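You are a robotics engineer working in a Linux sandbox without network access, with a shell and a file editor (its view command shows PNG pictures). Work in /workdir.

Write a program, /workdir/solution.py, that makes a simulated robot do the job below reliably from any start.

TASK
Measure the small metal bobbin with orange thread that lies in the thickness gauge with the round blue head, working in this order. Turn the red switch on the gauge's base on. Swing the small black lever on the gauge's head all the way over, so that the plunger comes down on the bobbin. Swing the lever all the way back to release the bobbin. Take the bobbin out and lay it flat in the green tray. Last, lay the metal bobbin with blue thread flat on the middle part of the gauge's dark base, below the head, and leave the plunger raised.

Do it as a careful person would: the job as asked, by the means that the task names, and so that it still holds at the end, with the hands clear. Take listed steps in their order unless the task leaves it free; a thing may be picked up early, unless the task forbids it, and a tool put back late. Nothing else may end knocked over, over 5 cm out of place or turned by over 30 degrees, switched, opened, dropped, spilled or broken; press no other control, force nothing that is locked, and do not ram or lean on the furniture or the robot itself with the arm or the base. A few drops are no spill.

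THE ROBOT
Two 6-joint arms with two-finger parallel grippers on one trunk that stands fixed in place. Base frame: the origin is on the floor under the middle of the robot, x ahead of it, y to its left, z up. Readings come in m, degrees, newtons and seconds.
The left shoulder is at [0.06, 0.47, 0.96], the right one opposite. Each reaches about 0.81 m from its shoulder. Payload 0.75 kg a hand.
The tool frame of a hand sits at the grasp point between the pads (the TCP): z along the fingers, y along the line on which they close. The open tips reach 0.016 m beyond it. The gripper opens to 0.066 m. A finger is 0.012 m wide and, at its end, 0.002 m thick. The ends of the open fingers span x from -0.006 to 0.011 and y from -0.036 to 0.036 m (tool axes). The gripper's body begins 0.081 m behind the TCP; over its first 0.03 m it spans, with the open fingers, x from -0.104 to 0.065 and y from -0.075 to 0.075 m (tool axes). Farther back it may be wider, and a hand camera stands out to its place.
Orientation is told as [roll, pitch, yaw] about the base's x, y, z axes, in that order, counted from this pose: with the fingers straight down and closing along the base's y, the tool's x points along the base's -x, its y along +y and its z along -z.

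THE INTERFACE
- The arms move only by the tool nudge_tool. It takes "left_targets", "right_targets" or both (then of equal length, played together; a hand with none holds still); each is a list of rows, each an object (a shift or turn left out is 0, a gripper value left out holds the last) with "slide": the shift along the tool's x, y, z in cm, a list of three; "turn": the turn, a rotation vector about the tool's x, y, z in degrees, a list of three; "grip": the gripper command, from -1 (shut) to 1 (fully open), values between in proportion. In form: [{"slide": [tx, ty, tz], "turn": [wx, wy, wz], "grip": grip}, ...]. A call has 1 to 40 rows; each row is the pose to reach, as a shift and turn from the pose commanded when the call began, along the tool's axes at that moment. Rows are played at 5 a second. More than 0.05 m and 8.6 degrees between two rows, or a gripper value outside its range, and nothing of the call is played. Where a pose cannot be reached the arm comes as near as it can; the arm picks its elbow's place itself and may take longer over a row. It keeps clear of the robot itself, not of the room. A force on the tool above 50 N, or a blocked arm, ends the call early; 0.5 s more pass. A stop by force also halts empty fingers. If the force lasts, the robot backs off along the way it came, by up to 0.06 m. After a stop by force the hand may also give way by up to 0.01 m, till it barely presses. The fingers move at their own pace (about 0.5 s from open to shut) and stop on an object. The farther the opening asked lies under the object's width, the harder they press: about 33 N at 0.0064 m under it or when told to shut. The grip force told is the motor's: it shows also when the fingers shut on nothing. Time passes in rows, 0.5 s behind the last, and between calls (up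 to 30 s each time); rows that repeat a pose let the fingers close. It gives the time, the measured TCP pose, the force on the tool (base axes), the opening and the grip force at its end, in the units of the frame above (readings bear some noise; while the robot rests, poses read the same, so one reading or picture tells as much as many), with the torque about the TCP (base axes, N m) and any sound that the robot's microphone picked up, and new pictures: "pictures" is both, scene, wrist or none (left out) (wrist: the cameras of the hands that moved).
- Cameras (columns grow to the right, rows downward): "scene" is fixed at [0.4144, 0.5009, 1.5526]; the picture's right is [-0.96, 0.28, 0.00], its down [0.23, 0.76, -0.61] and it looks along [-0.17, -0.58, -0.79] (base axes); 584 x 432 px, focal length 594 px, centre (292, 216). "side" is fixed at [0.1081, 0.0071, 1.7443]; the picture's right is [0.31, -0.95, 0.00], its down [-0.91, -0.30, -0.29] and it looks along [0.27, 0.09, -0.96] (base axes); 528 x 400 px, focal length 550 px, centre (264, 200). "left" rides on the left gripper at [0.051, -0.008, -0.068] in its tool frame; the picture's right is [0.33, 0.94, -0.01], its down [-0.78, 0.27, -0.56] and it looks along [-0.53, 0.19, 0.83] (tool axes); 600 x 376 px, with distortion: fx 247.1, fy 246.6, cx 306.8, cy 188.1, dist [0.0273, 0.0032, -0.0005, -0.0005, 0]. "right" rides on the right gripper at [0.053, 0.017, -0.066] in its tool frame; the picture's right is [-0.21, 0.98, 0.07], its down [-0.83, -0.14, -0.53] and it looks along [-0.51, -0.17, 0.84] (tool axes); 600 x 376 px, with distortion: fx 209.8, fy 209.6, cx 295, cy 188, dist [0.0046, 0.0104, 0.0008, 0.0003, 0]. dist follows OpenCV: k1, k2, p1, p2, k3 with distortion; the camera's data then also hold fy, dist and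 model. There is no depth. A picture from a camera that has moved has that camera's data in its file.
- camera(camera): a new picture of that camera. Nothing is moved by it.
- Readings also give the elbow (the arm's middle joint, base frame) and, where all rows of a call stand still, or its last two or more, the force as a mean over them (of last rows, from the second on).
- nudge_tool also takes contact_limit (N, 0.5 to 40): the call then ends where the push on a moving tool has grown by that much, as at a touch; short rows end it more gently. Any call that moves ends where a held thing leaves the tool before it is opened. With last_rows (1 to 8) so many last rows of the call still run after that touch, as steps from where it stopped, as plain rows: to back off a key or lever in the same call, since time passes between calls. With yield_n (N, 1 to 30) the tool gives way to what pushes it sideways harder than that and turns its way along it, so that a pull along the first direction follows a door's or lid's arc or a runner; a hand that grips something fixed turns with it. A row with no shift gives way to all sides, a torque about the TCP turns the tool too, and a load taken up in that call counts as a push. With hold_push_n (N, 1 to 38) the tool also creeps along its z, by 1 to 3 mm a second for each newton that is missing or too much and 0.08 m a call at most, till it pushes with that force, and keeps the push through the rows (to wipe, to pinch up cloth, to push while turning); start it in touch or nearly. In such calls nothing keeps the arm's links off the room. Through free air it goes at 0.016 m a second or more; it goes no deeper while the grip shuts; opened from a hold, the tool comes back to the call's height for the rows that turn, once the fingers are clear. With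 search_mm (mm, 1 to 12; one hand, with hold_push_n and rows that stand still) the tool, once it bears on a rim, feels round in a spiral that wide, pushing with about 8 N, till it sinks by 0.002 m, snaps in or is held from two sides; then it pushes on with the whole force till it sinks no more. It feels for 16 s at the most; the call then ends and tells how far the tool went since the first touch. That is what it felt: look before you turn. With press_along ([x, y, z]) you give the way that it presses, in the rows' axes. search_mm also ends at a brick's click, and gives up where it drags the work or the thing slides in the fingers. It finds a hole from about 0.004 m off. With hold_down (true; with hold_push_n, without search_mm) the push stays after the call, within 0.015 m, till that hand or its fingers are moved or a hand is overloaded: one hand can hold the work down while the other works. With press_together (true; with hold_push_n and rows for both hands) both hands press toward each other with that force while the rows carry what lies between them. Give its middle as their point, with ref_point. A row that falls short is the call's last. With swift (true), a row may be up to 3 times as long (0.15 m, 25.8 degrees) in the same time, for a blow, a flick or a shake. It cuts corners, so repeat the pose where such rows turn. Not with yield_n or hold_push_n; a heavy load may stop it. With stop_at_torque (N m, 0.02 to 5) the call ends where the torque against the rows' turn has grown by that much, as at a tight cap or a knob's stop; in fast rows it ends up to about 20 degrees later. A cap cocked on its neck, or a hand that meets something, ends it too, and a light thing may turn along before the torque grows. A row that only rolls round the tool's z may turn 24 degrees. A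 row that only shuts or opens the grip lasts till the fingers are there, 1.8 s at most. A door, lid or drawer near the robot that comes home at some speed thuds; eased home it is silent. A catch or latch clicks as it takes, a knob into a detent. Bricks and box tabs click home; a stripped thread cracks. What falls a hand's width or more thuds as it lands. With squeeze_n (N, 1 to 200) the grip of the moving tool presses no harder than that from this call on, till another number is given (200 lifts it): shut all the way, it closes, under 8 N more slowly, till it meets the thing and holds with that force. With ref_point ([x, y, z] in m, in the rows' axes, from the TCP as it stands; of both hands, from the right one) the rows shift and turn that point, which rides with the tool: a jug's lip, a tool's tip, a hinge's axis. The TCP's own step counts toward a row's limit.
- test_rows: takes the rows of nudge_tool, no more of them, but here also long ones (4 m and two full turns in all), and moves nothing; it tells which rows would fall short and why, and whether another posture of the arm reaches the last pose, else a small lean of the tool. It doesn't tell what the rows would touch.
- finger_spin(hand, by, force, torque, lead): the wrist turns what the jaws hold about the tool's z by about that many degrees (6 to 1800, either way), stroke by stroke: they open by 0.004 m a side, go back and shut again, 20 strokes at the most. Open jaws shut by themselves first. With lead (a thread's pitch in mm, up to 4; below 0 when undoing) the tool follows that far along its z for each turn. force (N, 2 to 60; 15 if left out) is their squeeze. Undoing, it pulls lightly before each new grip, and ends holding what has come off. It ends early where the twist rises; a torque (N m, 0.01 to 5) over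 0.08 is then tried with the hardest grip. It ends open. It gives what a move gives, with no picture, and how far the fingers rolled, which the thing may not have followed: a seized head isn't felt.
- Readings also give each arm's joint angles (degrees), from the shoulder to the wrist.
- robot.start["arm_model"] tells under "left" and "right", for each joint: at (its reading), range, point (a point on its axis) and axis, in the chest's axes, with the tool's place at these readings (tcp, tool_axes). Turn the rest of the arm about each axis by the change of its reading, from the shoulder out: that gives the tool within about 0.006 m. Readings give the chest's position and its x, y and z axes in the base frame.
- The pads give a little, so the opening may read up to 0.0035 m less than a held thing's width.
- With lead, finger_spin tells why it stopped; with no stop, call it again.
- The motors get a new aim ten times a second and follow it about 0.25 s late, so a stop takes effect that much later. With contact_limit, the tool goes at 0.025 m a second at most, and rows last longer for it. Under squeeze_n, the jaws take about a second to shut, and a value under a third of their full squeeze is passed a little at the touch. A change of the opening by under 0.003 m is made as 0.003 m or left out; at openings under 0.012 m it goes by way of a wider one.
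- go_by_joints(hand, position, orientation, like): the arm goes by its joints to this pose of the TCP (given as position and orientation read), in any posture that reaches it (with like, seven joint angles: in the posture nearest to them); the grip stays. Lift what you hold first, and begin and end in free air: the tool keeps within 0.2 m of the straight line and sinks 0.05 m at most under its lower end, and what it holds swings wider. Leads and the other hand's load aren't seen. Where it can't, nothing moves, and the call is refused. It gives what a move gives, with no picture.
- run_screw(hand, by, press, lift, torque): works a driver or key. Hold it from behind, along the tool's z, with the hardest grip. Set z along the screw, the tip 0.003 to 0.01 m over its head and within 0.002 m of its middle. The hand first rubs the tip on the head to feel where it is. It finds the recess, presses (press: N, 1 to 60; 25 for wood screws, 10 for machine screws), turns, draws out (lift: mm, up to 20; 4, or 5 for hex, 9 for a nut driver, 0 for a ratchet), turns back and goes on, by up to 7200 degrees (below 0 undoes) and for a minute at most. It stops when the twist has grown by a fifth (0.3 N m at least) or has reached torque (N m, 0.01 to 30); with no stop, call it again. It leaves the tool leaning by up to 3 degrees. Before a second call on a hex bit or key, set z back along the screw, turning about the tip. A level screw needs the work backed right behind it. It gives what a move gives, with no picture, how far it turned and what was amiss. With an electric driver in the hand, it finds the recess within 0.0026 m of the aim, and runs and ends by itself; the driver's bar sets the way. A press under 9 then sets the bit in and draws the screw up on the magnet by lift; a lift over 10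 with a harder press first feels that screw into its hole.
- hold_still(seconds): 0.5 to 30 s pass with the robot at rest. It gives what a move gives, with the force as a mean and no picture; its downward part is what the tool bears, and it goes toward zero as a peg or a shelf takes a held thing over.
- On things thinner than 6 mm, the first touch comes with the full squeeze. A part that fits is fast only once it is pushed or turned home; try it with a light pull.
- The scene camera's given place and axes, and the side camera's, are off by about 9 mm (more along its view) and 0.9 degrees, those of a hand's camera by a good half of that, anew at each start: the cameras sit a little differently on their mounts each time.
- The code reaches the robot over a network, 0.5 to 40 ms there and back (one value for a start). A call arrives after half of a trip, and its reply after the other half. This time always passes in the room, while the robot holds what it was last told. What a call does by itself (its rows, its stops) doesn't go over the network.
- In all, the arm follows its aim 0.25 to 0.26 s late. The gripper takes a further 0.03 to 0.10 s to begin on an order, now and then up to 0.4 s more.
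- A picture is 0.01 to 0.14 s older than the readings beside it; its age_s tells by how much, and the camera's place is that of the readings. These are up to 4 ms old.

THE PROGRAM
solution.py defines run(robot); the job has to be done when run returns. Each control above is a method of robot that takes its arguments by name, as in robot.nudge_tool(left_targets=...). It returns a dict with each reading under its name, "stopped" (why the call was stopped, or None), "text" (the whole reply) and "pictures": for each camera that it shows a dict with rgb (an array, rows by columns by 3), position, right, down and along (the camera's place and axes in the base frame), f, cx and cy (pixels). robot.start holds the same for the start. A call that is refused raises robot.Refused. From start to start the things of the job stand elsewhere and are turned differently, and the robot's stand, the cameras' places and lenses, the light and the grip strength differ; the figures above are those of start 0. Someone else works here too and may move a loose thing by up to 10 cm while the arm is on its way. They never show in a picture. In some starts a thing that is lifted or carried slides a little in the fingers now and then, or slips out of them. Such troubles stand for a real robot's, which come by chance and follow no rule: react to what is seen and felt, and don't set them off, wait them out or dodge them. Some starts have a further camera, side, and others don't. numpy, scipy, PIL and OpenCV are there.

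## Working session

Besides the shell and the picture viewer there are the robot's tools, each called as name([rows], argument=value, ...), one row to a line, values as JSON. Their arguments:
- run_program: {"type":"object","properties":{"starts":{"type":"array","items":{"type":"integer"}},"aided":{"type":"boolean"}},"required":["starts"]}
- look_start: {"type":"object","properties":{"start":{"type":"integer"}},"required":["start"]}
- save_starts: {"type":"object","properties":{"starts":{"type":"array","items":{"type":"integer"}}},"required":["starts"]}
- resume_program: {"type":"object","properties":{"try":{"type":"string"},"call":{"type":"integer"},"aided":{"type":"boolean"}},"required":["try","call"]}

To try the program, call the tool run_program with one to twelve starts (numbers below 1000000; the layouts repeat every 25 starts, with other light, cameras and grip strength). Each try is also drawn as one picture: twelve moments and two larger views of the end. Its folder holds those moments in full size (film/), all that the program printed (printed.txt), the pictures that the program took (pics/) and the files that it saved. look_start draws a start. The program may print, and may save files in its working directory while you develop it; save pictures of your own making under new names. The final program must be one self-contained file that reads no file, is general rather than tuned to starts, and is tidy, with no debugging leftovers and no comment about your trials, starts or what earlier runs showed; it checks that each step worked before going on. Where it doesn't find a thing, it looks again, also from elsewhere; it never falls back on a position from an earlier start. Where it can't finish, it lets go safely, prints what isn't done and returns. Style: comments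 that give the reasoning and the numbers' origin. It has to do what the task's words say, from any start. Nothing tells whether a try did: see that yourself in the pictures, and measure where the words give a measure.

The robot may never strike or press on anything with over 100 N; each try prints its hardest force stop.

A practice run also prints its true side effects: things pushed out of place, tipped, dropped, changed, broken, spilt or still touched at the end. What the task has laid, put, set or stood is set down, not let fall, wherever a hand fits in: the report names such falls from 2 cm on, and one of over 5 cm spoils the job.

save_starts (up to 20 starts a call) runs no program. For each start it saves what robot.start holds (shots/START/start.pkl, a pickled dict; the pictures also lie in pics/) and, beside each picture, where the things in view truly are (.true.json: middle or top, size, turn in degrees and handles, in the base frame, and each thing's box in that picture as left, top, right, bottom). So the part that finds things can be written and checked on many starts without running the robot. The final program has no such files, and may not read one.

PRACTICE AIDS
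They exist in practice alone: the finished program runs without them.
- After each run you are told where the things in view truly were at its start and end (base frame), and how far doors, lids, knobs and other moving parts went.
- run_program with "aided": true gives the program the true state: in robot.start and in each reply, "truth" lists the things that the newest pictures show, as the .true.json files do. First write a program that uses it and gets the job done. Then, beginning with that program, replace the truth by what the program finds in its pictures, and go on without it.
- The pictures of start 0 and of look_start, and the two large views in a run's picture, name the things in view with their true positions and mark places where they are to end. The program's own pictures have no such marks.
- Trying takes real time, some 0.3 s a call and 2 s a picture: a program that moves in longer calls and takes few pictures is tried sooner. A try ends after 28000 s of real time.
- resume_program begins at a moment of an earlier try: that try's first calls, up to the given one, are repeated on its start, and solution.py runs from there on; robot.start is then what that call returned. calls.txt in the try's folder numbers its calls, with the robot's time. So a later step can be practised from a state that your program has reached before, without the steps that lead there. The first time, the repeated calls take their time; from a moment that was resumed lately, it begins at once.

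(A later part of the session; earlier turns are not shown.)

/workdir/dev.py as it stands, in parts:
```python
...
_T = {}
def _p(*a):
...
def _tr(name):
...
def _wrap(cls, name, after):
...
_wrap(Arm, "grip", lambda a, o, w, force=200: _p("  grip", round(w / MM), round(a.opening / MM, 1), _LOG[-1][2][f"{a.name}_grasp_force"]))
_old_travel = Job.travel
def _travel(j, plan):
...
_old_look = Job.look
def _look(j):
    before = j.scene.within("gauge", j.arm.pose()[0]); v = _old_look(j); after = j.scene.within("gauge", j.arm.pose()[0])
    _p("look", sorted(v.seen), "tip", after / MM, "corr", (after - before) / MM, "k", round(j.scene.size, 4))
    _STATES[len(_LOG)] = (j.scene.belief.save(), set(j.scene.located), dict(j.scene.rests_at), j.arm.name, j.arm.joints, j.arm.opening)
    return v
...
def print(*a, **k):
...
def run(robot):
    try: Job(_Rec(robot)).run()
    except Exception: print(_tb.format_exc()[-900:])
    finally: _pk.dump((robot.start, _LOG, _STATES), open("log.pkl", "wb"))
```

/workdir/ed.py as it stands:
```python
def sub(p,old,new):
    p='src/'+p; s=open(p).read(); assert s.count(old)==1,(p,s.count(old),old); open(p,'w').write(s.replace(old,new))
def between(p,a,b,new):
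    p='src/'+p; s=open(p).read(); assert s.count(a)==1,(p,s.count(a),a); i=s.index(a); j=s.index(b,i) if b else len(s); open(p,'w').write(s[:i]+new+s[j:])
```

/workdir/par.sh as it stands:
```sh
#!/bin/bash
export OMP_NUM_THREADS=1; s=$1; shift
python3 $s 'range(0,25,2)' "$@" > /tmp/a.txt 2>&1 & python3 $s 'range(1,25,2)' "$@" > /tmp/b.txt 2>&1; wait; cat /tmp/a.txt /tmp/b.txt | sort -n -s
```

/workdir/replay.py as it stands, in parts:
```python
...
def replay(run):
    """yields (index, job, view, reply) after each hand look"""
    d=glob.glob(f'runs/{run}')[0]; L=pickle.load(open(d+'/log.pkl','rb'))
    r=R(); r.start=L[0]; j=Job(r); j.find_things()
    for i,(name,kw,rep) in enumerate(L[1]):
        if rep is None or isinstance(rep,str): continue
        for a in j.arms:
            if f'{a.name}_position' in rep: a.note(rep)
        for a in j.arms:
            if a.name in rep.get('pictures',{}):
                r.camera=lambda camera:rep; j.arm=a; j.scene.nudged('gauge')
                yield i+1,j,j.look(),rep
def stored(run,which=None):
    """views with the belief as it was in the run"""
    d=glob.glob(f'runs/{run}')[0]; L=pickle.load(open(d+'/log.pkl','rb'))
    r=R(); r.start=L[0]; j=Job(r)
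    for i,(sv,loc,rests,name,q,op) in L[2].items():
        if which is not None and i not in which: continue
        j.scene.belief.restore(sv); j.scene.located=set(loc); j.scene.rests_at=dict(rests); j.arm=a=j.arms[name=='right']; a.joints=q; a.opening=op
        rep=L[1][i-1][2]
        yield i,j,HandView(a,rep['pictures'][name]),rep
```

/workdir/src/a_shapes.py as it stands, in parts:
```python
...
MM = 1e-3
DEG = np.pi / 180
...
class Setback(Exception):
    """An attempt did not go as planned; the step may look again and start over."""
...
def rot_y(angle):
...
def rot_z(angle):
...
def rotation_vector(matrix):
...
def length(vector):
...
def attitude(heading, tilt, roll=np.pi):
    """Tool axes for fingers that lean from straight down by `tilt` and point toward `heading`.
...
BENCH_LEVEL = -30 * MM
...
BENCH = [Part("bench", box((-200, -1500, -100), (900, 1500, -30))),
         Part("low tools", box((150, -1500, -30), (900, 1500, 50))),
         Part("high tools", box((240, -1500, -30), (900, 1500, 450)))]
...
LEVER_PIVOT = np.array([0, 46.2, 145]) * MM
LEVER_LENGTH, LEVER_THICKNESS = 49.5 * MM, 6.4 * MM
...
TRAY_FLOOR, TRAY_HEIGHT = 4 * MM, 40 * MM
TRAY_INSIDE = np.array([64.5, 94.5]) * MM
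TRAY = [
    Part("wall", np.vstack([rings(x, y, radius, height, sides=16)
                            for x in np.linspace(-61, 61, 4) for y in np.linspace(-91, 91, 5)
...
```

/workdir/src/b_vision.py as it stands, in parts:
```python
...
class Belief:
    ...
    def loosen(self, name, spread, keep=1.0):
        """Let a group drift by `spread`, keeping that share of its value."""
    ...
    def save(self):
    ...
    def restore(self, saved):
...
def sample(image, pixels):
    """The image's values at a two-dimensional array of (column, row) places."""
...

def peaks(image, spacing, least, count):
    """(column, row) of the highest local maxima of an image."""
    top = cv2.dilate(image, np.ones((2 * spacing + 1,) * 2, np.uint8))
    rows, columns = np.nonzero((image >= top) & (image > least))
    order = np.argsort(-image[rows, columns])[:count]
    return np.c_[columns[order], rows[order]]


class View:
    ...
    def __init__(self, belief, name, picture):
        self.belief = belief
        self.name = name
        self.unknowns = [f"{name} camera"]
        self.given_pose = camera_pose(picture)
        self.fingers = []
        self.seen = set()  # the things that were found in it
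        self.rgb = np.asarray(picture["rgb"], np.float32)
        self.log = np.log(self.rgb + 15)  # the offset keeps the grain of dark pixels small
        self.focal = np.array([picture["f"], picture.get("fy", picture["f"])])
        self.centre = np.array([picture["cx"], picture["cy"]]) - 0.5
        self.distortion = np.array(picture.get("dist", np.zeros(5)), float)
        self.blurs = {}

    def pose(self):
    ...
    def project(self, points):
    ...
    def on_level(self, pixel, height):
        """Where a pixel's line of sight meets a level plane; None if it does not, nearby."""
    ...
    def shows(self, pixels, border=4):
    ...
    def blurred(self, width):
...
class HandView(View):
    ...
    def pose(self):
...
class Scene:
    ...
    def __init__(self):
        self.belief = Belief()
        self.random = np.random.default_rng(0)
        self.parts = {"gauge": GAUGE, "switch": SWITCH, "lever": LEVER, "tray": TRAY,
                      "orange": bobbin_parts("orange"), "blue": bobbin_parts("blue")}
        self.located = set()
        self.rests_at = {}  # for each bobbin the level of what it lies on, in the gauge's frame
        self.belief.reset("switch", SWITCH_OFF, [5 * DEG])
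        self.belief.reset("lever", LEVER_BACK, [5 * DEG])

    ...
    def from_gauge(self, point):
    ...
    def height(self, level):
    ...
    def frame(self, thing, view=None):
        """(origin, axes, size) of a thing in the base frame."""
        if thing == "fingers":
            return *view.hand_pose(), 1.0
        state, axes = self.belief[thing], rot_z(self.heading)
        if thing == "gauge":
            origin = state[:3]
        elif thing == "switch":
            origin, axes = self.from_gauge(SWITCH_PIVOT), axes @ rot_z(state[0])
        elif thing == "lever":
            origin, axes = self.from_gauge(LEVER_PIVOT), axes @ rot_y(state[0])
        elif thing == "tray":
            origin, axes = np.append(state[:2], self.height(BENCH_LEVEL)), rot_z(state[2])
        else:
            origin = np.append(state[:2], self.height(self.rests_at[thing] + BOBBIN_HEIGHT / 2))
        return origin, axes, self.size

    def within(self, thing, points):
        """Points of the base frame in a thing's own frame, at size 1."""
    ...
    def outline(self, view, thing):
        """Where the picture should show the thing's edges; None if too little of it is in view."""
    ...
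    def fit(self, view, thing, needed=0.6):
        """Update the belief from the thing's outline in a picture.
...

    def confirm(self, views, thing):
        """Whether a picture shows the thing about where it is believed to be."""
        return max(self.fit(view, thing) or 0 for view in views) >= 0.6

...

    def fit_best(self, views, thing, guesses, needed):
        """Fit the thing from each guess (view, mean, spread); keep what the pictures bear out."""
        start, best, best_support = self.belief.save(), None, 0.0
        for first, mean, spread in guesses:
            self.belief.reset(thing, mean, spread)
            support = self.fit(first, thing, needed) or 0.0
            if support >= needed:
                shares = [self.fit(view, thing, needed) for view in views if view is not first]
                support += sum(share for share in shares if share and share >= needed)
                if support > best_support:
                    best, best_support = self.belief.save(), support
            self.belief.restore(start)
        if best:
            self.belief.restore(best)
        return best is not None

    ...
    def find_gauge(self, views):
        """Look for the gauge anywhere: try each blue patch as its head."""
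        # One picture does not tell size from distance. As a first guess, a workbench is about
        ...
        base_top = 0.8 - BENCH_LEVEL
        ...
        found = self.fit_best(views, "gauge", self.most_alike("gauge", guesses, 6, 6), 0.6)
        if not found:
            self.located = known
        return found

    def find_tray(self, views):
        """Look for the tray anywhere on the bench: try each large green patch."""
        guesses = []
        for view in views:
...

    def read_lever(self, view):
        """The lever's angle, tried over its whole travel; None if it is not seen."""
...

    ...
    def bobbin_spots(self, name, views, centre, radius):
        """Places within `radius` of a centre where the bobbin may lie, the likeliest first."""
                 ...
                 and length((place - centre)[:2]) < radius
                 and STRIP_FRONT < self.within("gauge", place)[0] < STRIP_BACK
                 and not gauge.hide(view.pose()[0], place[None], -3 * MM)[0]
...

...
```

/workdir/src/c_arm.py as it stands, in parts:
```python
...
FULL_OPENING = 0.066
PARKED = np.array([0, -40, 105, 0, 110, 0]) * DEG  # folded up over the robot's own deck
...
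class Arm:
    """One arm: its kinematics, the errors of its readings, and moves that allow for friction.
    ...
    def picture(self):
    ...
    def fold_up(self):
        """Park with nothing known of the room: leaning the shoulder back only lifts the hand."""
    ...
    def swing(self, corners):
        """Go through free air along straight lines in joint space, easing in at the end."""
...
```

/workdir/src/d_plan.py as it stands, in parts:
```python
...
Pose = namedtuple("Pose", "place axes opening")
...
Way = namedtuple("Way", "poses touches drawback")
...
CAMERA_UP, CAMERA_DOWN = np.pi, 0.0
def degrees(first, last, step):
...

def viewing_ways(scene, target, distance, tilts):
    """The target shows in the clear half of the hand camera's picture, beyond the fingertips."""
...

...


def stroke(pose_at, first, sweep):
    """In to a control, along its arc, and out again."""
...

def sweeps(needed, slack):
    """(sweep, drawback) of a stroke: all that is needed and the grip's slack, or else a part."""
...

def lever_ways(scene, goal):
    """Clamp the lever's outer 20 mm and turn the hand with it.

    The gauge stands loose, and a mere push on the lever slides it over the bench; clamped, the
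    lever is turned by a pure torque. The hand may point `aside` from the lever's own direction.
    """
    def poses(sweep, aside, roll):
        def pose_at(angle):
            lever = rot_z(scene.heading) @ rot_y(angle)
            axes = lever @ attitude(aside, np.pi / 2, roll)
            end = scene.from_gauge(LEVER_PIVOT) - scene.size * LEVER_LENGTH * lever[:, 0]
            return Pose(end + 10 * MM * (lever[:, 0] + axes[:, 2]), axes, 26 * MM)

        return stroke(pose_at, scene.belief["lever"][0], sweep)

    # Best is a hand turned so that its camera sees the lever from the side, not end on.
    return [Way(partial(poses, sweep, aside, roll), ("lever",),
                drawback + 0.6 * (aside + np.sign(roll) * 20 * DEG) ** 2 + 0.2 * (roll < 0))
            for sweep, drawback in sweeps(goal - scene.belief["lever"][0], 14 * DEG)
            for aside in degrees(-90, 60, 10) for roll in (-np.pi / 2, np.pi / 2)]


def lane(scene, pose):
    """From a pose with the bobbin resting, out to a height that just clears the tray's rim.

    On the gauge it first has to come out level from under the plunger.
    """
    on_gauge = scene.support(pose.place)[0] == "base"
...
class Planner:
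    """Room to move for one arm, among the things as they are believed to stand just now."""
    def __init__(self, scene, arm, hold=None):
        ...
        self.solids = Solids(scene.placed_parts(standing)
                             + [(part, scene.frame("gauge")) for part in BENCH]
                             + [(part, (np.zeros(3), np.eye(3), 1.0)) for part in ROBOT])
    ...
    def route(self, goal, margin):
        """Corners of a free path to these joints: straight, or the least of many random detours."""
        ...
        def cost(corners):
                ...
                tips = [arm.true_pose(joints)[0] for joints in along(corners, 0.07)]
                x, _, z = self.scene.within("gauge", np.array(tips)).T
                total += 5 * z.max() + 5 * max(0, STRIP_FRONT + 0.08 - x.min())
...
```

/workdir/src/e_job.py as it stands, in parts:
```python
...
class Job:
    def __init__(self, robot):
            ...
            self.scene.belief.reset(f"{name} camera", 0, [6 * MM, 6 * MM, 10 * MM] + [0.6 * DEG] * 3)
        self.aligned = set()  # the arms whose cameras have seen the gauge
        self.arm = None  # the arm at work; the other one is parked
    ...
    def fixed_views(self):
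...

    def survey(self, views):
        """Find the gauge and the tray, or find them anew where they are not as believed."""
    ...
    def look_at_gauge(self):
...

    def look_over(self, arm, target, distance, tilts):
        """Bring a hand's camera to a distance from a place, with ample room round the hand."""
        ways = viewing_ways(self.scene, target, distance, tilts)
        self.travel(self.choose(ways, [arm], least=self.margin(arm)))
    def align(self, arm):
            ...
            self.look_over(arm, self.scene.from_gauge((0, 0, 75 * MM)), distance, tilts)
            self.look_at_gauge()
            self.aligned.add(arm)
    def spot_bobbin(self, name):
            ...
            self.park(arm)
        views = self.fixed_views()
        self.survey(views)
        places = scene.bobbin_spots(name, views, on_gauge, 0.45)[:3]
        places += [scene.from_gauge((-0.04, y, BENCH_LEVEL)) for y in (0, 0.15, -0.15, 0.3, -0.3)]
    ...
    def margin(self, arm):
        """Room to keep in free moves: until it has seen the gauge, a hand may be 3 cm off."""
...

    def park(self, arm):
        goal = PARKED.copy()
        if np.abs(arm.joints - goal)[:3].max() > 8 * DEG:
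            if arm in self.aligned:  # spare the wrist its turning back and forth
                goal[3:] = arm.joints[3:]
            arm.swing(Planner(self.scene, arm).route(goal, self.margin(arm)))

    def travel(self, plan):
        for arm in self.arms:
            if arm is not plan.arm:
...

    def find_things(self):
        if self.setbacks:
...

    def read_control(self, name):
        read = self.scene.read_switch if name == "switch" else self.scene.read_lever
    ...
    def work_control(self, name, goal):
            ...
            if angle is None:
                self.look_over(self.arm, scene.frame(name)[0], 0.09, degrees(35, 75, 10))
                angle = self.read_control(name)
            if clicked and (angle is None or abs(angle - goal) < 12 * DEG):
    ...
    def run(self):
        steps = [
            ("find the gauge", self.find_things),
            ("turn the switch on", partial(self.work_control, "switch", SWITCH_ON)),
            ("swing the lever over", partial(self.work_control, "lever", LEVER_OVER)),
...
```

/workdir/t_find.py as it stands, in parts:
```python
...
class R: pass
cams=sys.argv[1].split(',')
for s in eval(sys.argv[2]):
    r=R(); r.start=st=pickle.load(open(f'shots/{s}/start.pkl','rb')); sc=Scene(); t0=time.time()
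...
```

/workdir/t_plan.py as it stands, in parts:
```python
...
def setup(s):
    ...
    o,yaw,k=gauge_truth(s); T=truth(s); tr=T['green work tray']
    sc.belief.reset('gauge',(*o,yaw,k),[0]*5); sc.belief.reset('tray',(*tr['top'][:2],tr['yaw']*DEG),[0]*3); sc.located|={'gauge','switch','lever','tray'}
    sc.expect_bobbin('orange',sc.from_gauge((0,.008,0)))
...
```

```bash
cd /workdir && python3 - <<'E'
from ed import *
P='d_plan.py'
between(P,"def lever_ways(","def lane(",'''def lever_ways(scene, goal):
    """Clamp the lever's outer 20 mm and turn the hand with it.

    The gauge stands loose, and a mere push on the lever slides it over the bench; clamped, the
    lever is turned by a pure torque. With one finger above it and one below, the hand may point
    `aside` from the lever's own direction. With the fingers on its flanks, which holds less well,
    the hand may `slant` against it, and so reach a gauge that stands far off.
    """
    def poses(sweep, aside, slant, roll):
        def pose_at(angle):
            lever = rot_z(scene.heading) @ rot_y(angle)
            axes = lever @ attitude(aside, np.pi / 2 + slant, roll)
            end = scene.from_gauge(LEVER_PIVOT) - scene.size * LEVER_LENGTH * lever[:, 0]
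            return Pose(end + 11 * MM * lever[:, 0] + 9 * MM * axes[:, 2], axes, 26 * MM)

        return stroke(pose_at, scene.belief["lever"][0], sweep)

    # Best is a hand turned so that its camera sees the lever from the side, not end on.
    holds = [((aside, 0, roll), 0.6 * (aside + np.sign(roll) * 20 * DEG) ** 2 + 0.2 * (roll < 0))
             for aside in degrees(-90, 60, 10) for roll in (-np.pi / 2, np.pi / 2)]
    holds += [((0, slant, CAMERA_UP), 2 + slant) for slant in degrees(15, 45, 10)]
    return [Way(partial(poses, sweep, *hold), ("lever",), drawback + awkwardness)
            for sweep, drawback in sweeps(goal - scene.belief["lever"][0], 14 * DEG)
            for hold, awkwardness in holds]


''')
between(P,"def viewing_ways(","def stroke(",'''def viewing_ways(scene, target, distance, tilts, liked_heading=0.0):
    """The target shows in the clear half of the hand camera's picture, beyond the fingertips."""
    def poses(heading, tilt):
        axes = attitude(scene.heading + heading, tilt)
        return [Pose(target - distance * (axes[:, 2] - 0.35 * axes[:, 0]), axes, FULL_OPENING)]

    return [Way(partial(poses, heading, tilt), (), (abs(heading) - liked_heading) ** 2)
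            for heading in degrees(-105, 105, 15) for tilt in tilts]


''')
sub(P,'(part, scene.frame("gauge")) for part in BENCH','(part, scene.frame("bench")) for part in BENCH')
sub(P,'self.scene.within("gauge", np.array(tips))','self.scene.within("bench", np.array(tips))')
V='b_vision.py'
sub(V,'''        self.located = set()
''','''        self.located = set()
        self.bench = None  # the gauge's place and heading when first found
''')
sub(V,'''        state, axes = self.belief[thing], rot_z''','''        if thing == "bench":
            return np.append(self.bench[:2], self.height(0)), rot_z(self.bench[3]), self.size
        state, axes = self.belief[thing], rot_z''')
sub(V,'STRIP_FRONT < self.within("gauge", place)','STRIP_FRONT < self.within("bench", place)')
sub(V,"        self.seen = set()  # the things that were found in it\n","")
between(V,"    def confirm(","    def fit_best(",'''    def doubt_gauge(self):
        """The gauge stands loose: a hand at its controls may have shifted it."""
        self.belief.loosen("gauge", (5 * MM, 5 * MM, 0, 3 * DEG, 0))

    def track_gauge(self, view):
        """Whether the gauge is found about where it should be; None if little of it is in view."""
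        if (self.fit(view, "gauge") or 0) >= 0.6:
            return True
        if len(self.outline(view, "gauge") or ()) < 40:
            return None
        before = self.belief.save()
        self.doubt_gauge()
        if (self.fit(view, "gauge") or 0) >= 0.6:
            return True
        self.belief.restore(before)
        return False

    def track_tray(self, view):
        """Follow the tray; where bare bench shows in its place, someone has moved it."""
        if "tray" in self.located:
            self.belief.loosen("tray", (3 * MM, 3 * MM, 1.5 * DEG))
            self.fit(view, "tray")
            if self.tray_cover(view, self.belief["tray"][None])[1] > 0.08:
                self.located.remove("tray")
        if "tray" not in self.located:
            self.find_tray([view])

''')
sub(V,'''        if not found:
            self.located = known
        return found

    def find_tray''','''        if not found:
            self.located = known
        elif self.bench is None:
            self.bench = self.belief["gauge"]
        return found

    def find_tray''')
between(V,"    def find_tray(","    def read_lever(",'''    def tray_cover(self, view, placings):
        """For each (x, y, turn) of the tray: the shares of it that look green, and like wood."""
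        x, y, z = self.size * TRAY_GRID.T
        flat = (placings[:, :1] + 1j * placings[:, 1:2]) + np.exp(1j * placings[:, 2:]) * (x + 1j * y)
        pixels = view.project(np.stack(np.broadcast_arrays(
            flat.real, flat.imag, self.height(BENCH_LEVEL) + z), axis=-1))
        colours, shown = sample(view.blurred(2), pixels), view.shows(pixels)
        return (is_green(colours) & shown).mean(axis=1), (is_wood(colours) & shown).mean(axis=1)

    def find_tray(self, views):
        """Look for the tray anywhere on the bench: lay it over each large green patch."""
        shifts = np.array(list(itertools.product(np.arange(-0.06, 0.061, 0.012), repeat=2)))
        guesses = []
        for view in views:
            patches = is_green(view.blurred(2)).astype(np.uint8)
            _, _, stats, centres = cv2.connectedComponentsWithStats(patches)
            for area, pixel in zip(stats[1:, cv2.CC_STAT_AREA], centres[1:]):
                middle = view.on_level(pixel, self.height(BENCH_LEVEL + TRAY_HEIGHT / 2))
                if (middle is None or length(middle - self.frame("bench")[0]) > 0.6
                        or area * (length(middle - view.pose()[0]) / view.focal[0]) ** 2 < 0.07 ** 2):
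                    continue
                placings = np.array([(*place, turn) for place in middle[:2] + shifts
                                     for turn in np.arange(0, 180, 10) * DEG])
                green, wood = self.tray_cover(view, placings)
                best = np.argmax(green - 2 * wood)
                if green[best] > 0.6 and wood[best] < 0.08:
                    guesses.append((view, placings[best], (0.012, 0.012, 6 * DEG)))
        known, self.located = self.located, self.located | {"tray"}
        found = self.fit_best(views, "tray", guesses, 0.55)
        if not found:
            self.located = known
        return found

''')
sub(V,'''def peaks(''','''def is_green(colours):
    red, green, blue = np.moveaxis(colours, -1, 0)
    return (green - red > 0.18) & (green - blue > 0.12)


def is_wood(colours):
    """Warm, and lighter than the fingers, which mirror it."""
    red, green, blue = np.moveaxis(colours, -1, 0)
    return (red - green > 0.03) & (red - blue > 0.3) & (red > np.log(115))


def peaks(''')
sub('a_shapes.py','''TRAY = [
''','''TRAY_GRID = np.array(list(itertools.product(range(-60, 61, 24), range(-90, 91, 30), (2, 40)))) * MM
TRAY = [
''')
J='e_job.py'
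between(J,"    def survey(","    def look_over(",'''    def outlooks(self):
        """Views of the whole bench: as it is, with the arms out of the way, then from the hands."""
        yield self.fixed_views()
        for arm in self.arms:
            self.park(arm)
        yield self.fixed_views()
        for arm in self.arms:
            for waist in (0, 35, 70):
                arm.swing([PARKED + (waist * DEG, 0, 0, 0, -25 * DEG, 0)])
                yield [arm.picture()] + self.fixed_views()
            arm.swing([PARKED])

    def survey(self):
        """Find the gauge and the tray where they are not known, or no longer as believed."""
        scene, outlooks = self.scene, self.outlooks()
        while self.gauge_lost or "tray" not in scene.located:
            views = next(outlooks, None)
            if views is None:
                raise Setback(f"the {'gauge' if self.gauge_lost else 'tray'} is not in sight")
            if self.gauge_lost and scene.find_gauge(views):
                self.gauge_lost = False
                self.aligned.clear()
            if not self.gauge_lost:
                scene.find_tray(views)

    def look(self, at_gauge=False):
        """A hand-camera picture, used to place hand, gauge and tray against one another."""
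        scene, view = self.scene, self.arm.picture()
        if self.arm.opening > 45 * MM:
            scene.fit(view, "fingers")
        if not scene.track_gauge(view) and at_gauge:
            self.gauge_lost = True
            raise Setback("the hand camera does not find the gauge")
        scene.track_tray(view)
        return view

''')
sub(J,"def look_over(self, arm, target, distance, tilts):","def look_over(self, arm, target, *how):")
sub(J,"viewing_ways(self.scene, target, distance, tilts)","viewing_ways(self.scene, target, *how)")
between(J,"    def find_things(","    def read_control(","")
sub(J,'''            ("find the gauge", self.find_things),\n''',"")
sub(J,'''                step()
''','''                self.survey()
                step()
''')
sub(J,'''        self.aligned = set() ''','''        self.gauge_lost = True
        self.aligned = set() ''')
between(J,"    def park(","    def travel(",'''    def park(self, arm):
        if np.abs(arm.joints - PARKED)[:3].max() < 8 * DEG:
            return
        if "gauge" in self.scene.located:
            arm.swing(Planner(self.scene, arm).route(PARKED, self.margin(arm)))
        else:
            arm.fold_up()

''')
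sub(J,"degrees(35, 75, 10))\n","degrees(35, 75, 10), 60 * DEG)\n")
sub(J,'''        views = self.fixed_views()
        self.survey(views)
        places = scene.bobbin_spots(name, views, on_gauge''','''        places = scene.bobbin_spots(name, self.fixed_views(), on_gauge''')
s=open('src/'+J).read().replace("self.look_at_gauge()","self.look(at_gauge=True)"); open('src/'+J,'w').write(s)
s=open('dev.py').read()
s=s.replace('def _look(j):','def _look(j, **k):').replace('_old_look(j)','_old_look(j, **k)').replace('sorted(v.seen), ','_T.pop("fits", []), ')
s=s.replace('''_old_travel = Job''','''_wrap(Scene, "fit", lambda s, o, v, t, *a: t in ("gauge", "tray") and _T.setdefault("fits", []).append(f"{t[0]}{o or 0:.2f}"))
_wrap(Job, "survey", lambda j, o: _T.pop("fits", 0))
def _state():
    a = _tr("anvil")
    if a: _T.setdefault("a0", a[0])
    return [t["now"] for t in _tr("switch") + _tr("lever")], a and (np.round(np.subtract(a[0]["top"], _T["a0"]["top"]) * 1000).tolist(), a[0]["yaw"] - _T["a0"]["yaw"])
_old_turn = Arm.turn_to_click
def _turn(a, P, f):
    A0 = a.pose()[1]; steps = []
    def play(path): Arm.play(a, path); steps.append(f"{length(rotation_vector(A0.T @ a.pose()[1])) / DEG:.0f}:{(_state()[0] or [-1])[-1 if f > 32 else 0]:.0f}" + "*" * a.clicked)
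    a.play = play
    try: return _old_turn(a, P, f)
    finally: del a.play; _p("TURN", *steps, _state())
Arm.turn_to_click = _turn
_old_travel = Job''')
s=s.replace('''    try: Job(_Rec''','''    _T["now"] = robot.start.get("truth") or []; _state()
    try: Job(_Rec''')
open('dev.py','w').write(s)
E
./build.sh dev.py; ./par.sh t_plan.py L | sed -n '11,13p'; sed -i 's/cams=sys.argv\[1\]/cams=sys.argv[2]/; s/eval(sys.argv\[2\])/eval(sys.argv[1])/' t_find.py;  ./par.sh t_find.py scene
```

```text
  File "/workdir/lib.py", line 526, in frame
    return np.append(self.bench[:2], self.height(0)), rot_z(self.bench[3]), self.size
                     ~~~~~~~~~~^^^^
0 [15.3 -2.2  4.1] 1.1 0.7 [0.92] tray (array([21.7, -5.1]), 1) [0.96] 0.4 0.1
1 [ 1.7  1.3 -1.8] -0.7 0.7 [0.91] tray (array([-0.2, -3.9]), -2) [0.98] 0.5 0.1
2 [-6.3 16.1  8.8] -0.7 0.4 [0.78] tray (array([-8. , 16.3]), -1) [0.96] 0.5 0.1
3 [11.1  2.6 -3.5] 0.2 -0.2 [0.98] tray (array([11.4,  0.1]), 1) [1.0] 0.5 0.1
4 [14.5  5.6 -2.1] 0.9 -0.5 [0.98] tray (array([18.1,  6.1]), 0) [0.98] 0.6 0.1
5 [ 0.9 -9.6 10.5] -0.8 0.1 [0.88] tray (array([ -1.2, -10.9]), 0) [0.91] 0.4 0.1
6 [ -7.6 -16.7   0.8] -0.8 0.1 [0.82] tray (array([-10.8, -17.4]), -3) [0.96] 0.4 0.1
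7 [-2.1 -9.1  4.1] -0.5 0.5 [0.95] tray (array([ -2.8, -14.1]), 0) [1.0] 0.5 0.1
8 [13.9  8.2  0.1] -0.0 0.7 [0.97] tray (array([16.3,  4. ]), 2) [0.76] 0.4 0.1
9 [13.1 -6.8 -5.2] -0.7 0.7 [0.93] tray (array([11.5, -9.6]), 0) [0.7] 0.5 0.1
10 [ 3.5 20.1  2. ] 1.1 -1.1 [0.91] tray (array([ 7.6, 18.2]), 0) [0.98] 0.5 0.1
11 [-6.6  4.9  1.2] 0.1 0.0 [0.93] tray (array([-4.6,  6.2]), 0) [0.96] 0.4 0.1
12 [ -5.6 -13.2  -9.2] -0.2 -0.8 [0.97] tray (array([ -7.8, -13.2]), -1) [0.95] 0.5 0.1
13 [10.5 -5.4 -2.9] -0.7 -0.1 [0.93] tray (array([ 9.5, -6.9]), -1) [0.93] 0.4 0.1
14 [  3.8 -21.3   4.9] -0.0 1.2 [0.9] tray (array([  5.2, -30.3]), 0) [0.98] 0.4 0.0
15 [  9.4 -13.7  -4.8] -0.4 0.4 [0.76] tray (array([ 10.6, -20.6]), 1) [1.0] 0.4 0.1
16 [-1.2  6.8 -2. ] 0.1 -1.5 [0.9] tray (array([-0.2, 11. ]), 1) [1.0] 0.5 0.1
17 [10.6 -0.2 -2.3] -0.2 0.8 [0.95] tray (array([ 9.4, -2.7]), 0) [0.85] 0.3 0.1
18 [ 4.2 -2.2  0.2] -0.3 -0.8 [0.99] tray (array([ 5.5, -0.8]), 1) [0.79] 0.4 0.1
19 [-0.4  2.3  7.9] 1.1 -0.3 [0.94] tray False False 0.5 0.1
20 [ 9.3 -6.   5. ] 0.1 0.1 [0.86] tray False False 0.5 0.0
21 [  6.4 -24.8  -3.7] -1.0 0.5 [0.94] tray (array([  6.9, -34.1]), 0) [1.0] 0.5 0.1
22 [  3.4 -11.6   1.3] -1.1 -0.1 [0.98] tray (array([  0.4, -15.5]), 0) [0.96] 0.5 0.1
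23 [ 8.5  8.6 -1.9] -0.3 1.3 [0.83] tray (array([6.7, 7.3]), 1) [0.56] 0.6 0.1
24 [-9.5 -8.7 -1.3] -0.3 0.3 [0.98] tray (array([-8.5, -9.9]), -2) [0.7] 0.5 0.1
```

run_program(starts=[5,11,0], aided=true)

```text
start 5: the program ran to its end; ended at 74 s after 42 calls; force stops 0; side effects: the hand isn't clear of gauge power; picture: runs/008_start5/film.png
truly, at the start (base frame, m): thickness gauge power switch middle [0.393, -0.049, 0.876], turned to 0.0 degrees (shut 0.0, open 90.0); thickness gauge lift lever middle [0.407, 0.041, 1.033], turned to 70.0 degrees (shut 0.0, open 70.0); bobbin middle [0.416, 0.003, 0.869], turned -176.0 degrees; green work tray top [0.442, -0.207, 0.837], turned -14.0 degrees; bobbin middle [0.299, 0.076, 0.837], turned 107.0 degrees; thickness gauge anvil top [0.416, 0.003, 0.864], turned -86.0 degrees; thread cone middle [0.589, 0.638, 0.901], turned -179.0 degrees; work tray middle [0.442, -0.207, 0.854], turned -14.0 degrees; bobbin middle [0.6, 0.481, 0.842], turned 115.0 degrees; bobbin middle [0.597, 0.523, 0.842], turned 84.0 degrees; bobbin middle [0.603, 0.439, 0.842], turned -121.0 degrees; bobbin tray middle [0.6, 0.481, 0.842], turned -84.0 degrees; snap stud middle [0.589, 0.336, 0.843], turned -176.0 degrees
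truly, at the end (base frame, m): thickness gauge power switch middle [0.393, -0.049, 0.876], turned to 88.9 degrees (shut 0.0, open 90.0); thickness gauge lift lever middle [0.407, 0.041, 1.033], turned to 70.0 degrees (shut 0.0, open 70.0); bobbin middle [0.416, 0.003, 0.869], turned -176.0 degrees; green work tray top [0.442, -0.207, 0.837], turned -14.0 degrees; bobbin middle [0.299, 0.076, 0.837], turned 107.0 degrees; thickness gauge anvil top [0.416, 0.003, 0.864], turned -86.0 degrees; thickness gauge plunger middle [0.417, -0.006, 0.926], slid to 0.0204 (shut 0.0, open 0.022); thickness gauge middle [0.443, -0.004, 0.953], turned -86.0 degrees; work tray middle [0.442, -0.207, 0.854], turned -14.0 degrees; needle plate middle [0.624, -0.034, 0.835], turned -106.0 degrees; bodysuit tab middle [0.607, 0.144, 0.833], its own corners [[0.662, 0.219, 0.833], [0.537, 0.207, 0.833], [0.551, 0.069, 0.833], [0.676, 0.082, 0.833]], 100% lying open; multimeter range dial middle [0.672, -0.209, 0.877], turned to 0.0 degrees (shut 0.0, open 120.0); multimeter middle [0.678, -0.209, 0.853], turned -86.0 degrees; snap stud middle [0.592, 0.286, 0.843], turned -176.0 degrees; cartridge fuse middle [0.624, -0.35, 0.842], turned -86.0 degrees; cartridge fuse middle [0.645, -0.348, 0.842], turned -86.0 degrees
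truly, parts that move: thickness gauge power switch turns from 0 (shut) to 90 (open) degrees: 0 at the start, 0 to 88.9 on the way, 88.9 at the end; thickness gauge lift lever turns from 0 (shut) to 70 (open) degrees: 70 at the start, 70 to 70 on the way, 70 at the end; thickness gauge plunger slides from 0 (shut) to 22 (open) mm: 20.8 at the start, 20.4 to 20.8 on the way, 20.4 at the end; multimeter range dial turns from 0 (shut) to 120 (open) degrees: 0 at the start, 0 to 0 on the way, 0 at the end
Traceback (most recent call last):
  File "solution.py", line 1882, in run
    try: Job(_Rec(robot)).run()
         ~~~~~~~~~~~~~~~~~~~~^^
  File "solution.py", line 1802, in run
    while steps and self.attempt(steps[0][1]):
                    ~~~~~~~~~~~~^^^^^^^^^^^^^
  File "solution.py", line 1788, in attempt
    step()
    ~~~~^^
  File "solution.py", line 1661, in work_control
    scene.nudged("gauge")
    ^^^^^^^^^^^^
AttributeError: 'Scene' object has no attribute 'nudged'

start 11: the program ran to its end; ended at 62 s after 31 calls; force stops 0; side effects: the hand isn't clear of gauge power; picture: runs/008_start11/film.png
truly, at the start (base frame, m): thickness gauge power switch middle [0.672, -0.549, 0.89], turned to 0.0 degrees (shut 0.0, open 90.0); thickness gauge lift lever middle [0.683, -0.458, 1.047], turned to 70.0 degrees (shut 0.0, open 70.0); bobbin middle [0.693, -0.496, 0.882], turned -174.0 degrees; green work tray top [0.712, -0.71, 0.85], turned -122.0 degrees; bobbin middle [0.6, -0.345, 0.851], turned 36.0 degrees; thickness gauge anvil top [0.693, -0.496, 0.877], turned -84.0 degrees
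truly, at the end (base frame, m): thickness gauge power switch middle [0.673, -0.549, 0.89], turned to 40.9 degrees (shut 0.0, open 90.0); thickness gauge lift lever middle [0.683, -0.458, 1.047], turned to 70.0 degrees (shut 0.0, open 70.0); bobbin middle [0.693, -0.496, 0.882], turned -174.0 degrees; green work tray top [0.712, -0.71, 0.85], turned -122.0 degrees; bobbin middle [0.6, -0.345, 0.851], turned 36.0 degrees; thickness gauge anvil top [0.693, -0.496, 0.877], turned -84.0 degrees; thickness gauge plunger middle [0.694, -0.504, 0.94], slid to 0.0207 (shut 0.0, open 0.022); thickness gauge middle [0.721, -0.502, 0.967], turned -84.0 degrees; work tray middle [0.712, -0.71, 0.867], turned -122.0 degrees; needle plate middle [0.903, -0.525, 0.848], turned -104.0 degrees; bodysuit tab middle [0.879, -0.347, 0.846], its own corners [[0.932, -0.27, 0.846], [0.807, -0.287, 0.846], [0.826, -0.425, 0.846], [0.951, -0.407, 0.846]], 100% lying open; multimeter range dial middle [0.957, -0.7, 0.89], turned to 0.0 degrees (shut 0.0, open 120.0); multimeter middle [0.964, -0.699, 0.866], turned -84.0 degrees; cartridge fuse middle [0.915, -0.842, 0.855], turned -84.0 degrees; fuses drawer middle [0.811, -0.631, 0.552], slid to 0.0 (shut 0.0, open 0.346); snap stud middle [0.859, -0.206, 0.856], turned -174.0 degrees
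truly, parts that move: thickness gauge power switch turns from 0 (shut) to 90 (open) degrees: 0 at the start, 0 to 40.9 on the way, 40.9 at the end; thickness gauge lift lever turns from 0 (shut) to 70 (open) degrees: 70 at the start, 70 to 70 on the way, 70 at the end; thickness gauge plunger slides from 0 (shut) to 22 (open) mm: 20.9 at the start, 20.7 to 20.9 on the way, 20.7 at the end; multimeter range dial turns from 0 (shut) to 120 (open) degrees: 0 at the start, 0 to 0 on the way, 0 at the end; fuses drawer slides from 0 (shut) to 346 (open) mm: 0 at the start, 0 to 0 on the way, 0 at the end
Traceback (most recent call last):
  File "solution.py", line 1882, in run
    try: Job(_Rec(robot)).run()
         ~~~~~~~~~~~~~~~~~~~~^^
  File "solution.py", line 1802, in run
    while steps and self.attempt(steps[0][1]):
                    ~~~~~~~~~~~~^^^^^^^^^^^^^
  File "solution.py", line 1788, in attempt
    step()
    ~~~~^^
  File "solution.py", line 1661, in work_control
    scene.nudged("gauge")
    ^^^^^^^^^^^^
AttributeError: 'Scene' object has no attribute 'nudged'

start 0: the program ran to its end; ended at 62 s after 31 calls; force stops 0; side effects: the hand isn't clear of gauge power; picture: runs/008_start0/film.png
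truly, at the start (base frame, m): thickness gauge power switch middle [0.421, -0.008, 0.775], turned to 0.0 degrees (shut 0.0, open 90.0); thickness gauge lift lever middle [0.432, 0.072, 0.913], turned to 70.0 degrees (shut 0.0, open 70.0); bobbin middle [0.44, 0.038, 0.768], turned -175.0 degrees; green work tray top [0.496, -0.172, 0.74], turned 1.0 degrees; bobbin middle [0.33, 0.174, 0.74], turned -54.0 degrees; thickness gauge anvil top [0.44, 0.038, 0.764], turned -85.0 degrees; thickness gauge plunger middle [0.44, 0.031, 0.819], slid to 0.0183 (shut 0.0, open 0.019); thickness gauge middle [0.463, 0.033, 0.842], turned -85.0 degrees; work tray middle [0.496, -0.172, 0.754], turned 1.0 degrees
truly, at the end (base frame, m): thickness gauge power switch middle [0.42, -0.008, 0.775], turned to 68.0 degrees (shut 0.0, open 90.0); thickness gauge lift lever middle [0.431, 0.071, 0.913], turned to 70.0 degrees (shut 0.0, open 70.0); bobbin middle [0.439, 0.038, 0.768], turned -175.0 degrees; green work tray top [0.496, -0.172, 0.74], turned 1.0 degrees; bobbin middle [0.33, 0.174, 0.74], turned -54.0 degrees; thickness gauge anvil top [0.439, 0.038, 0.764], turned -85.0 degrees; thickness gauge plunger middle [0.44, 0.031, 0.819], slid to 0.0181 (shut 0.0, open 0.019); thickness gauge middle [0.463, 0.032, 0.842], turned -85.0 degrees; work tray middle [0.496, -0.172, 0.754], turned 1.0 degrees; needle plate middle [0.623, 0.009, 0.738], turned -105.0 degrees; bodysuit tab middle [0.605, 0.165, 0.736], its own corners [[0.653, 0.232, 0.736], [0.543, 0.219, 0.736], [0.558, 0.098, 0.736], [0.668, 0.111, 0.736]], 100% lying open; multimeter range dial middle [0.668, -0.145, 0.775], turned to 0.0 degrees (shut 0.0, open 120.0); multimeter middle [0.673, -0.145, 0.754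], turned -85.0 degrees; cartridge fuse middle [0.628, -0.269, 0.744], turned -85.0 degrees; snap stud middle [0.59, 0.289, 0.745], turned -175.0 degrees; cartridge fuse middle [0.646, -0.268, 0.744], turned -85.0 degrees
truly, parts that move: thickness gauge power switch turns from 0 (shut) to 90 (open) degrees: 0 at the start, 0 to 68 on the way, 68 at the end; thickness gauge lift lever turns from 0 (shut) to 70 (open) degrees: 70 at the start, 70 to 70 on the way, 70 at the end; thickness gauge plunger slides from 0 (shut) to 19 (open) mm: 18.3 at the start, 18.1 to 18.3 on the way, 18.1 at the end; multimeter range dial turns from 0 (shut) to 120 (open) degrees: 0 at the start, 0 to 0 on the way, 0 at the end
Traceback (most recent call last):
  File "solution.py", line 1882, in run
    try: Job(_Rec(robot)).run()
         ~~~~~~~~~~~~~~~~~~~~^^
  File "solution.py", line 1802, in run
    while steps and self.attempt(steps[0][1]):
                    ~~~~~~~~~~~~^^^^^^^^^^^^^
  File "solution.py", line 1788, in attempt
    step()
    ~~~~^^
  File "solution.py", line 1661, in work_control
    scene.nudged("gauge")
    ^^^^^^^^^^^^
AttributeError: 'Scene' object has no attribute 'nudged'
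```

```bash
cd /workdir && sed -i 's/scene.nudged("gauge")/scene.doubt_gauge()/' src/e_job.py && sed -i "s/j.scene.nudged('gauge')/j.scene.doubt_gauge()/" replay.py && sed -i "s/sc.located|={'gauge'/sc.bench=sc.belief['gauge']; sc.located|={'gauge'/" t_plan.py && sed -i "s/j.scene.located=set(loc);/j.scene.located=set(loc); j.scene.bench=j.scene.belief['gauge'];/" replay.py && cat > lint.py <<'E'
import ast,builtins,numpy as np,cv2,itertools,symtable,collections,re
from scipy.spatial.transform import Rotation
src=open('lib.py').read(); t=ast.parse(src)
defs={n.name for n in ast.walk(t) if isinstance(n,(ast.FunctionDef,ast.ClassDef))}|{n.attr for n in ast.walk(t) if isinstance(n,ast.Attribute) and isinstance(n.ctx,ast.Store)}
ok=set(defs)
for m in re.findall(r'namedtuple\("\w+", "([^"]+)"',src): ok|=set(m.split())
for o in (np,np.ndarray,np.linalg,np.random,np.random.Generator,cv2,itertools,list,dict,set,str,Rotation,np.maximum): ok|=set(dir(o))
ok|=set('_replace equations start camera nudge_tool go_by_joints hold_still Refused args'.split())
for n in ast.walk(t):
    if isinstance(n,ast.Attribute) and n.attr not in ok: print('attr?',n.lineno,n.attr)
top=symtable.symtable(src,'x','exec'); g={s.get_name() for s in top.get_symbols() if s.is_assigned() or s.is_imported()}
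def walk(tb):
    for s in tb.get_symbols():
        if s.is_global() and s.get_name() not in g and not hasattr(builtins,s.get_name()): print('name?',tb.get_name(),s.get_name())
    for c in tb.get_children(): walk(c)
walk(top)
used=collections.Counter([n.id for n in ast.walk(t) if isinstance(n,ast.Name) and isinstance(n.ctx,ast.Load)]+[n.attr for n in ast.walk(t) if isinstance(n,ast.Attribute) and isinstance(n.ctx,ast.Load)])
print('unused',[d for d in sorted(defs|g) if not used[d] and not d.startswith('__')],'long',[i for i,l in enumerate(src.split('\n'),1) if len(l)>100])
E
echo 'python3 lint.py' >> build.sh; ./build.sh dev.py; ./par.sh t_plan.py L | sed -n '11,13p'; grep -h -e TURN -e PLAN runs/008*/dev.txt; cat runs/008_start11/dev.txt
```

```text
unused ['LEVER_THICKNESS'] long [753, 769, 887, 1488, 1799, 1800]
10 - - l2.5[60,-30,0,90]r11/67l27 - 0
11 - - - r2.5[60,-30,0,90]r13/69l21 0
12 - r3.4[-84,40,0,-90]r11/21l20 - r3.1[72,40,0,-90]r12/19l15 0
[2] PLAN right viewing_ways 3.8 [ 0. 60.] q [ 83.  28.  81. -64.  71. -79.]
[9] PLAN right viewing_ways 4.4 [ 0. 55.] q [ 76.  34.  78. -61.  62. -80.]
[11] PLAN right switch_ways 1.7 [ 15. -38.  44. 180.] q [ 67.  31. 101. -66.  34. -79.]
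[30] TURN 4:34 8:38 11:41 15:45 19:49 23:52 26:56 30:60 34:64 38:68 ([67.8, 70.0], ([-1.0, 0.0, 0.0], 0.0))
[2] PLAN right viewing_ways 3.8 [ 0. 80.] q [-16. -10. 135. 136.  32.  35.]
[8] PLAN right viewing_ways 4.2 [15. 75.] q [-25.  10. 111. 106.  44.  64.]
[10] PLAN right switch_ways 1.3 [ 30. -26.  44. 180.] q [-25.  31.  75.  49.  58. 106.]
[30] TURN 3:18 7:22 10:25 14:28 17:32 20:35 24:39 26:41 ([40.9, 70.0], ([0.0, 0.0, 0.0], 0.0))
[2] PLAN right viewing_ways 3.8 [ 0. 80.] q [ 95.  22.  93. -80.  87. -65.]
[8] PLAN right viewing_ways 4.4 [ 0. 75.] q [ 86.  24.  93. -82.  76. -64.]
[10] PLAN right switch_ways 2.4 [ 30. -74.  52. 180.] q [ 65.   7. 122. -86.  24. -75.]
[41] TURN 3:18 7:22 11:26 14:29 18:32 21:36 24:39 28:43 32:47 35:50 39:54 42:57 46:61 49:64 53:68 56:71 60:75 63:78 67:82 70:85 74:89* ([88.9, 70.0], ([0.0, 0.0, 0.0], 0.0))
[2] find_gauge True [ 698.2 -501.9  876.3    5.6  105.4]
[2] find_tray True [ 717.6 -707.9   58.5]
[2] PLAN right viewing_ways 3.8 [ 0. 80.] q [-16. -10. 135. 136.  32.  35.]
[4]   swing left 1 err [-0.2  0.1 -0.   0.1  0.   0.2]
[7]   swing right 1 err [ 0.   0.1 -0.2 -0.3 -0.2  0.5]
[8] look ['g0.99', 't0.90'] tip [-172.    19.   166.7] corr [ 2.9 19.1 -6.4] k 1.0533
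[8] PLAN right viewing_ways 4.2 [15. 75.] q [-25.  10. 111. 106.  44.  64.]
[9]   swing right 1 err [ 0.  -0.  -0.1 -0.3 -0.1  0. ]
[10] look ['g0.96', 't0.73'] tip [-102.3  -27.4  150.4] corr [1.8 0.4 1.4] k 1.052
[10] PLAN right switch_ways 1.3 [ 30. -26.  44. 180.] q [-25.  31.  75.  49.  58. 106.]
[11]   swing right 1 err [-0.1  0.1 -0.  -0.1  0.3 -0.3]
[12] look ['g0.87', 't0.91'] tip [-67.5 -64.6  69.5] corr [0.3 0.  0.6] k 1.0529
[12] switch 41.3 [45.0]
[13]   follow err [ 0.6 -1.   0.3] 0.1 F [-12.2   3.    1.7]
[14] look ['g0.99', 't1.00'] tip [-39.7 -49.2  37. ] corr [-0.8  0.1 -0.2] k 1.0548
[14] switch 47.1 [45.0]
[15]   follow err [ 0.  -0.6 -0.1] 0.2 F [-18.7   6.6   0.1]
[16]   follow err [ 0.5 -0.7  0.2] 0.2 F [-19.1   5.6   0.5]
[17]   follow err [-0.4 -0.8 -0.8] 0.2 F [-18.1   5.8   1.7]
[18]   follow err [-1.1 -1.   0.2] 0.1 F [22.1 -8.9 -4.4]
[19]   follow err [ 0.  -1.2 -0.3] 0.1 F [-18.8   6.    1.8]
[20]   follow err [-0.1 -0.9 -0.4] 0.2 F [21.8 -8.9 -4. ]
[21]   follow err [-0.2 -0.4 -0.3] 0.2 F [21.9 -9.2 -3.5]
[22]   grip 0 10.5 32.8
[30] TURN 3:18 7:22 10:25 14:28 17:32 20:35 24:39 26:41 ([40.9, 70.0], ([0.0, 0.0, 0.0], 0.0))
[31]   grip 28 28.5 0.1
[31] PRINT Traceback (most recent call last):
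  File "solution.py", line 1882, in run
    try: Job(_Rec(robot)).run()
         ~~~~~~~~~~~~~~~~~~~~^^
  File "solution.py", line 1802, in run
    while steps and self.attempt(steps[0][1]):
                    ~~~~~~~~~~~~^^^^^^^^^^^^^
  File "solution.py", line 1788, in attempt
    step()
    ~~~~^^
  File "solution.py", line 1661, in work_control
    scene.nudged("gauge")
    ^^^^^^^^^^^^
AttributeError: 'Scene' object has no attribute 'nudged'
```

run_program(starts=[5,11], aided=true)

```text
start 5: the program ran to its end; ended at 808 s after 279 calls; force stops 0; side effects: none; picture: runs/009_start5/film.png
truly, at the start (base frame, m): thickness gauge power switch middle [0.393, -0.049, 0.876], turned to 0.0 degrees (shut 0.0, open 90.0); thickness gauge lift lever middle [0.407, 0.041, 1.033], turned to 70.0 degrees (shut 0.0, open 70.0); bobbin middle [0.416, 0.003, 0.869], turned -176.0 degrees; green work tray top [0.442, -0.207, 0.837], turned -14.0 degrees; bobbin middle [0.299, 0.076, 0.837], turned 107.0 degrees; thickness gauge anvil top [0.416, 0.003, 0.864], turned -86.0 degrees; thread cone middle [0.589, 0.638, 0.901], turned -179.0 degrees; work tray middle [0.442, -0.207, 0.854], turned -14.0 degrees; bobbin middle [0.6, 0.481, 0.842], turned 115.0 degrees; bobbin middle [0.597, 0.523, 0.842], turned 84.0 degrees; bobbin middle [0.603, 0.439, 0.842], turned -121.0 degrees; bobbin tray middle [0.6, 0.481, 0.842], turned -84.0 degrees; snap stud middle [0.589, 0.336, 0.843], turned -176.0 degrees
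truly, at the end (base frame, m): thickness gauge power switch middle [0.391, -0.048, 0.876], turned to 89.8 degrees (shut 0.0, open 90.0); thickness gauge lift lever middle [0.406, 0.042, 1.033], turned to 70.0 degrees (shut 0.0, open 70.0); bobbin middle [0.414, 0.004, 0.869], turned -177.0 degrees; green work tray top [0.442, -0.207, 0.837], turned -14.0 degrees; bobbin middle [0.442, -0.206, 0.842], turned 62.0 degrees; thickness gauge anvil top [0.414, 0.004, 0.864], turned -87.0 degrees
truly, parts that move: thickness gauge power switch turns from 0 (shut) to 90 (open) degrees: 0 at the start, 0 to 89.8 on the way, 89.8 at the end; thickness gauge lift lever turns from 0 (shut) to 70 (open) degrees: 70 at the start, -0 to 70 on the way, 70 at the end; thickness gauge plunger slides from 0 (shut) to 22 (open) mm: 20.8 at the start, 9 to 20.8 on the way, 20.7 at the end; multimeter range dial turns from 0 (shut) to 120 (open) degrees: 0 at the start, 0 to 0 on the way, 0 at the end; snap press lever turns from 0 (shut) to 55 (open) degrees: -0 at the start, -0 to -0 on the way, -0 at the end; cooling fan rotor turns from 0 (shut) to 360 (open) degrees: 0 at the start, 0 to 0 on the way, 0 at the end
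Starting the step over: the blue bobbin is not to be seen lying flat.
Starting the step over: the blue bobbin is not to be seen lying flat.
Starting the step over: the blue bobbin is not to be seen lying flat.
Starting the step over: the blue bobbin is gone from its place.
Starting the step over: the blue bobbin is gone from its place.
Starting the step over: the blue bobbin is gone from its place.
Not done: lay the blue bobbin on the gauge

start 11: the program ran to its end; ended at 147 s after 68 calls; force stops 0; side effects: none; picture: runs/009_start11/film.png
truly, at the start (base frame, m): thickness gauge power switch middle [0.672, -0.549, 0.89], turned to 0.0 degrees (shut 0.0, open 90.0); thickness gauge lift lever middle [0.683, -0.458, 1.047], turned to 70.0 degrees (shut 0.0, open 70.0); bobbin middle [0.693, -0.496, 0.882], turned -174.0 degrees; green work tray top [0.712, -0.71, 0.85], turned -122.0 degrees; bobbin middle [0.6, -0.345, 0.851], turned 36.0 degrees; thickness gauge anvil top [0.693, -0.496, 0.877], turned -84.0 degrees
truly, at the end (base frame, m): thickness gauge power switch middle [0.672, -0.549, 0.89], turned to 88.4 degrees (shut 0.0, open 90.0); thickness gauge lift lever middle [0.683, -0.458, 1.047], turned to 70.0 degrees (shut 0.0, open 70.0); bobbin middle [0.693, -0.496, 0.882], turned -174.0 degrees; green work tray top [0.712, -0.71, 0.85], turned -122.0 degrees; bobbin middle [0.6, -0.345, 0.851], turned 36.0 degrees; thickness gauge anvil top [0.693, -0.496, 0.877], turned -84.0 degrees
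truly, parts that move: thickness gauge power switch turns from 0 (shut) to 90 (open) degrees: 0 at the start, 0 to 88.4 on the way, 88.4 at the end; thickness gauge lift lever turns from 0 (shut) to 70 (open) degrees: 70 at the start, 70 to 70 on the way, 70 at the end; thickness gauge plunger slides from 0 (shut) to 22 (open) mm: 20.9 at the start, 20.5 to 20.9 on the way, 20.5 at the end; multimeter range dial turns from 0 (shut) to 120 (open) degrees: 0 at the start, 0 to 0 on the way, 0 at the end; fuses drawer slides from 0 (shut) to 346 (open) mm: 0 at the start, 0 to 0 on the way, 0 at the end
Starting the step over: no arm has reach and room for it.
Starting the step over: no arm has reach and room for it.
Starting the step over: no arm has reach and room for it.
Starting the step over: no arm has reach and room for it.
Starting the step over: no arm has reach and room for it.
Starting the step over: no arm has reach and room for it.
Not done: swing the lever over; swing the lever back; lay the orange bobbin in the tray; lay the blue bobbin on the gauge
```

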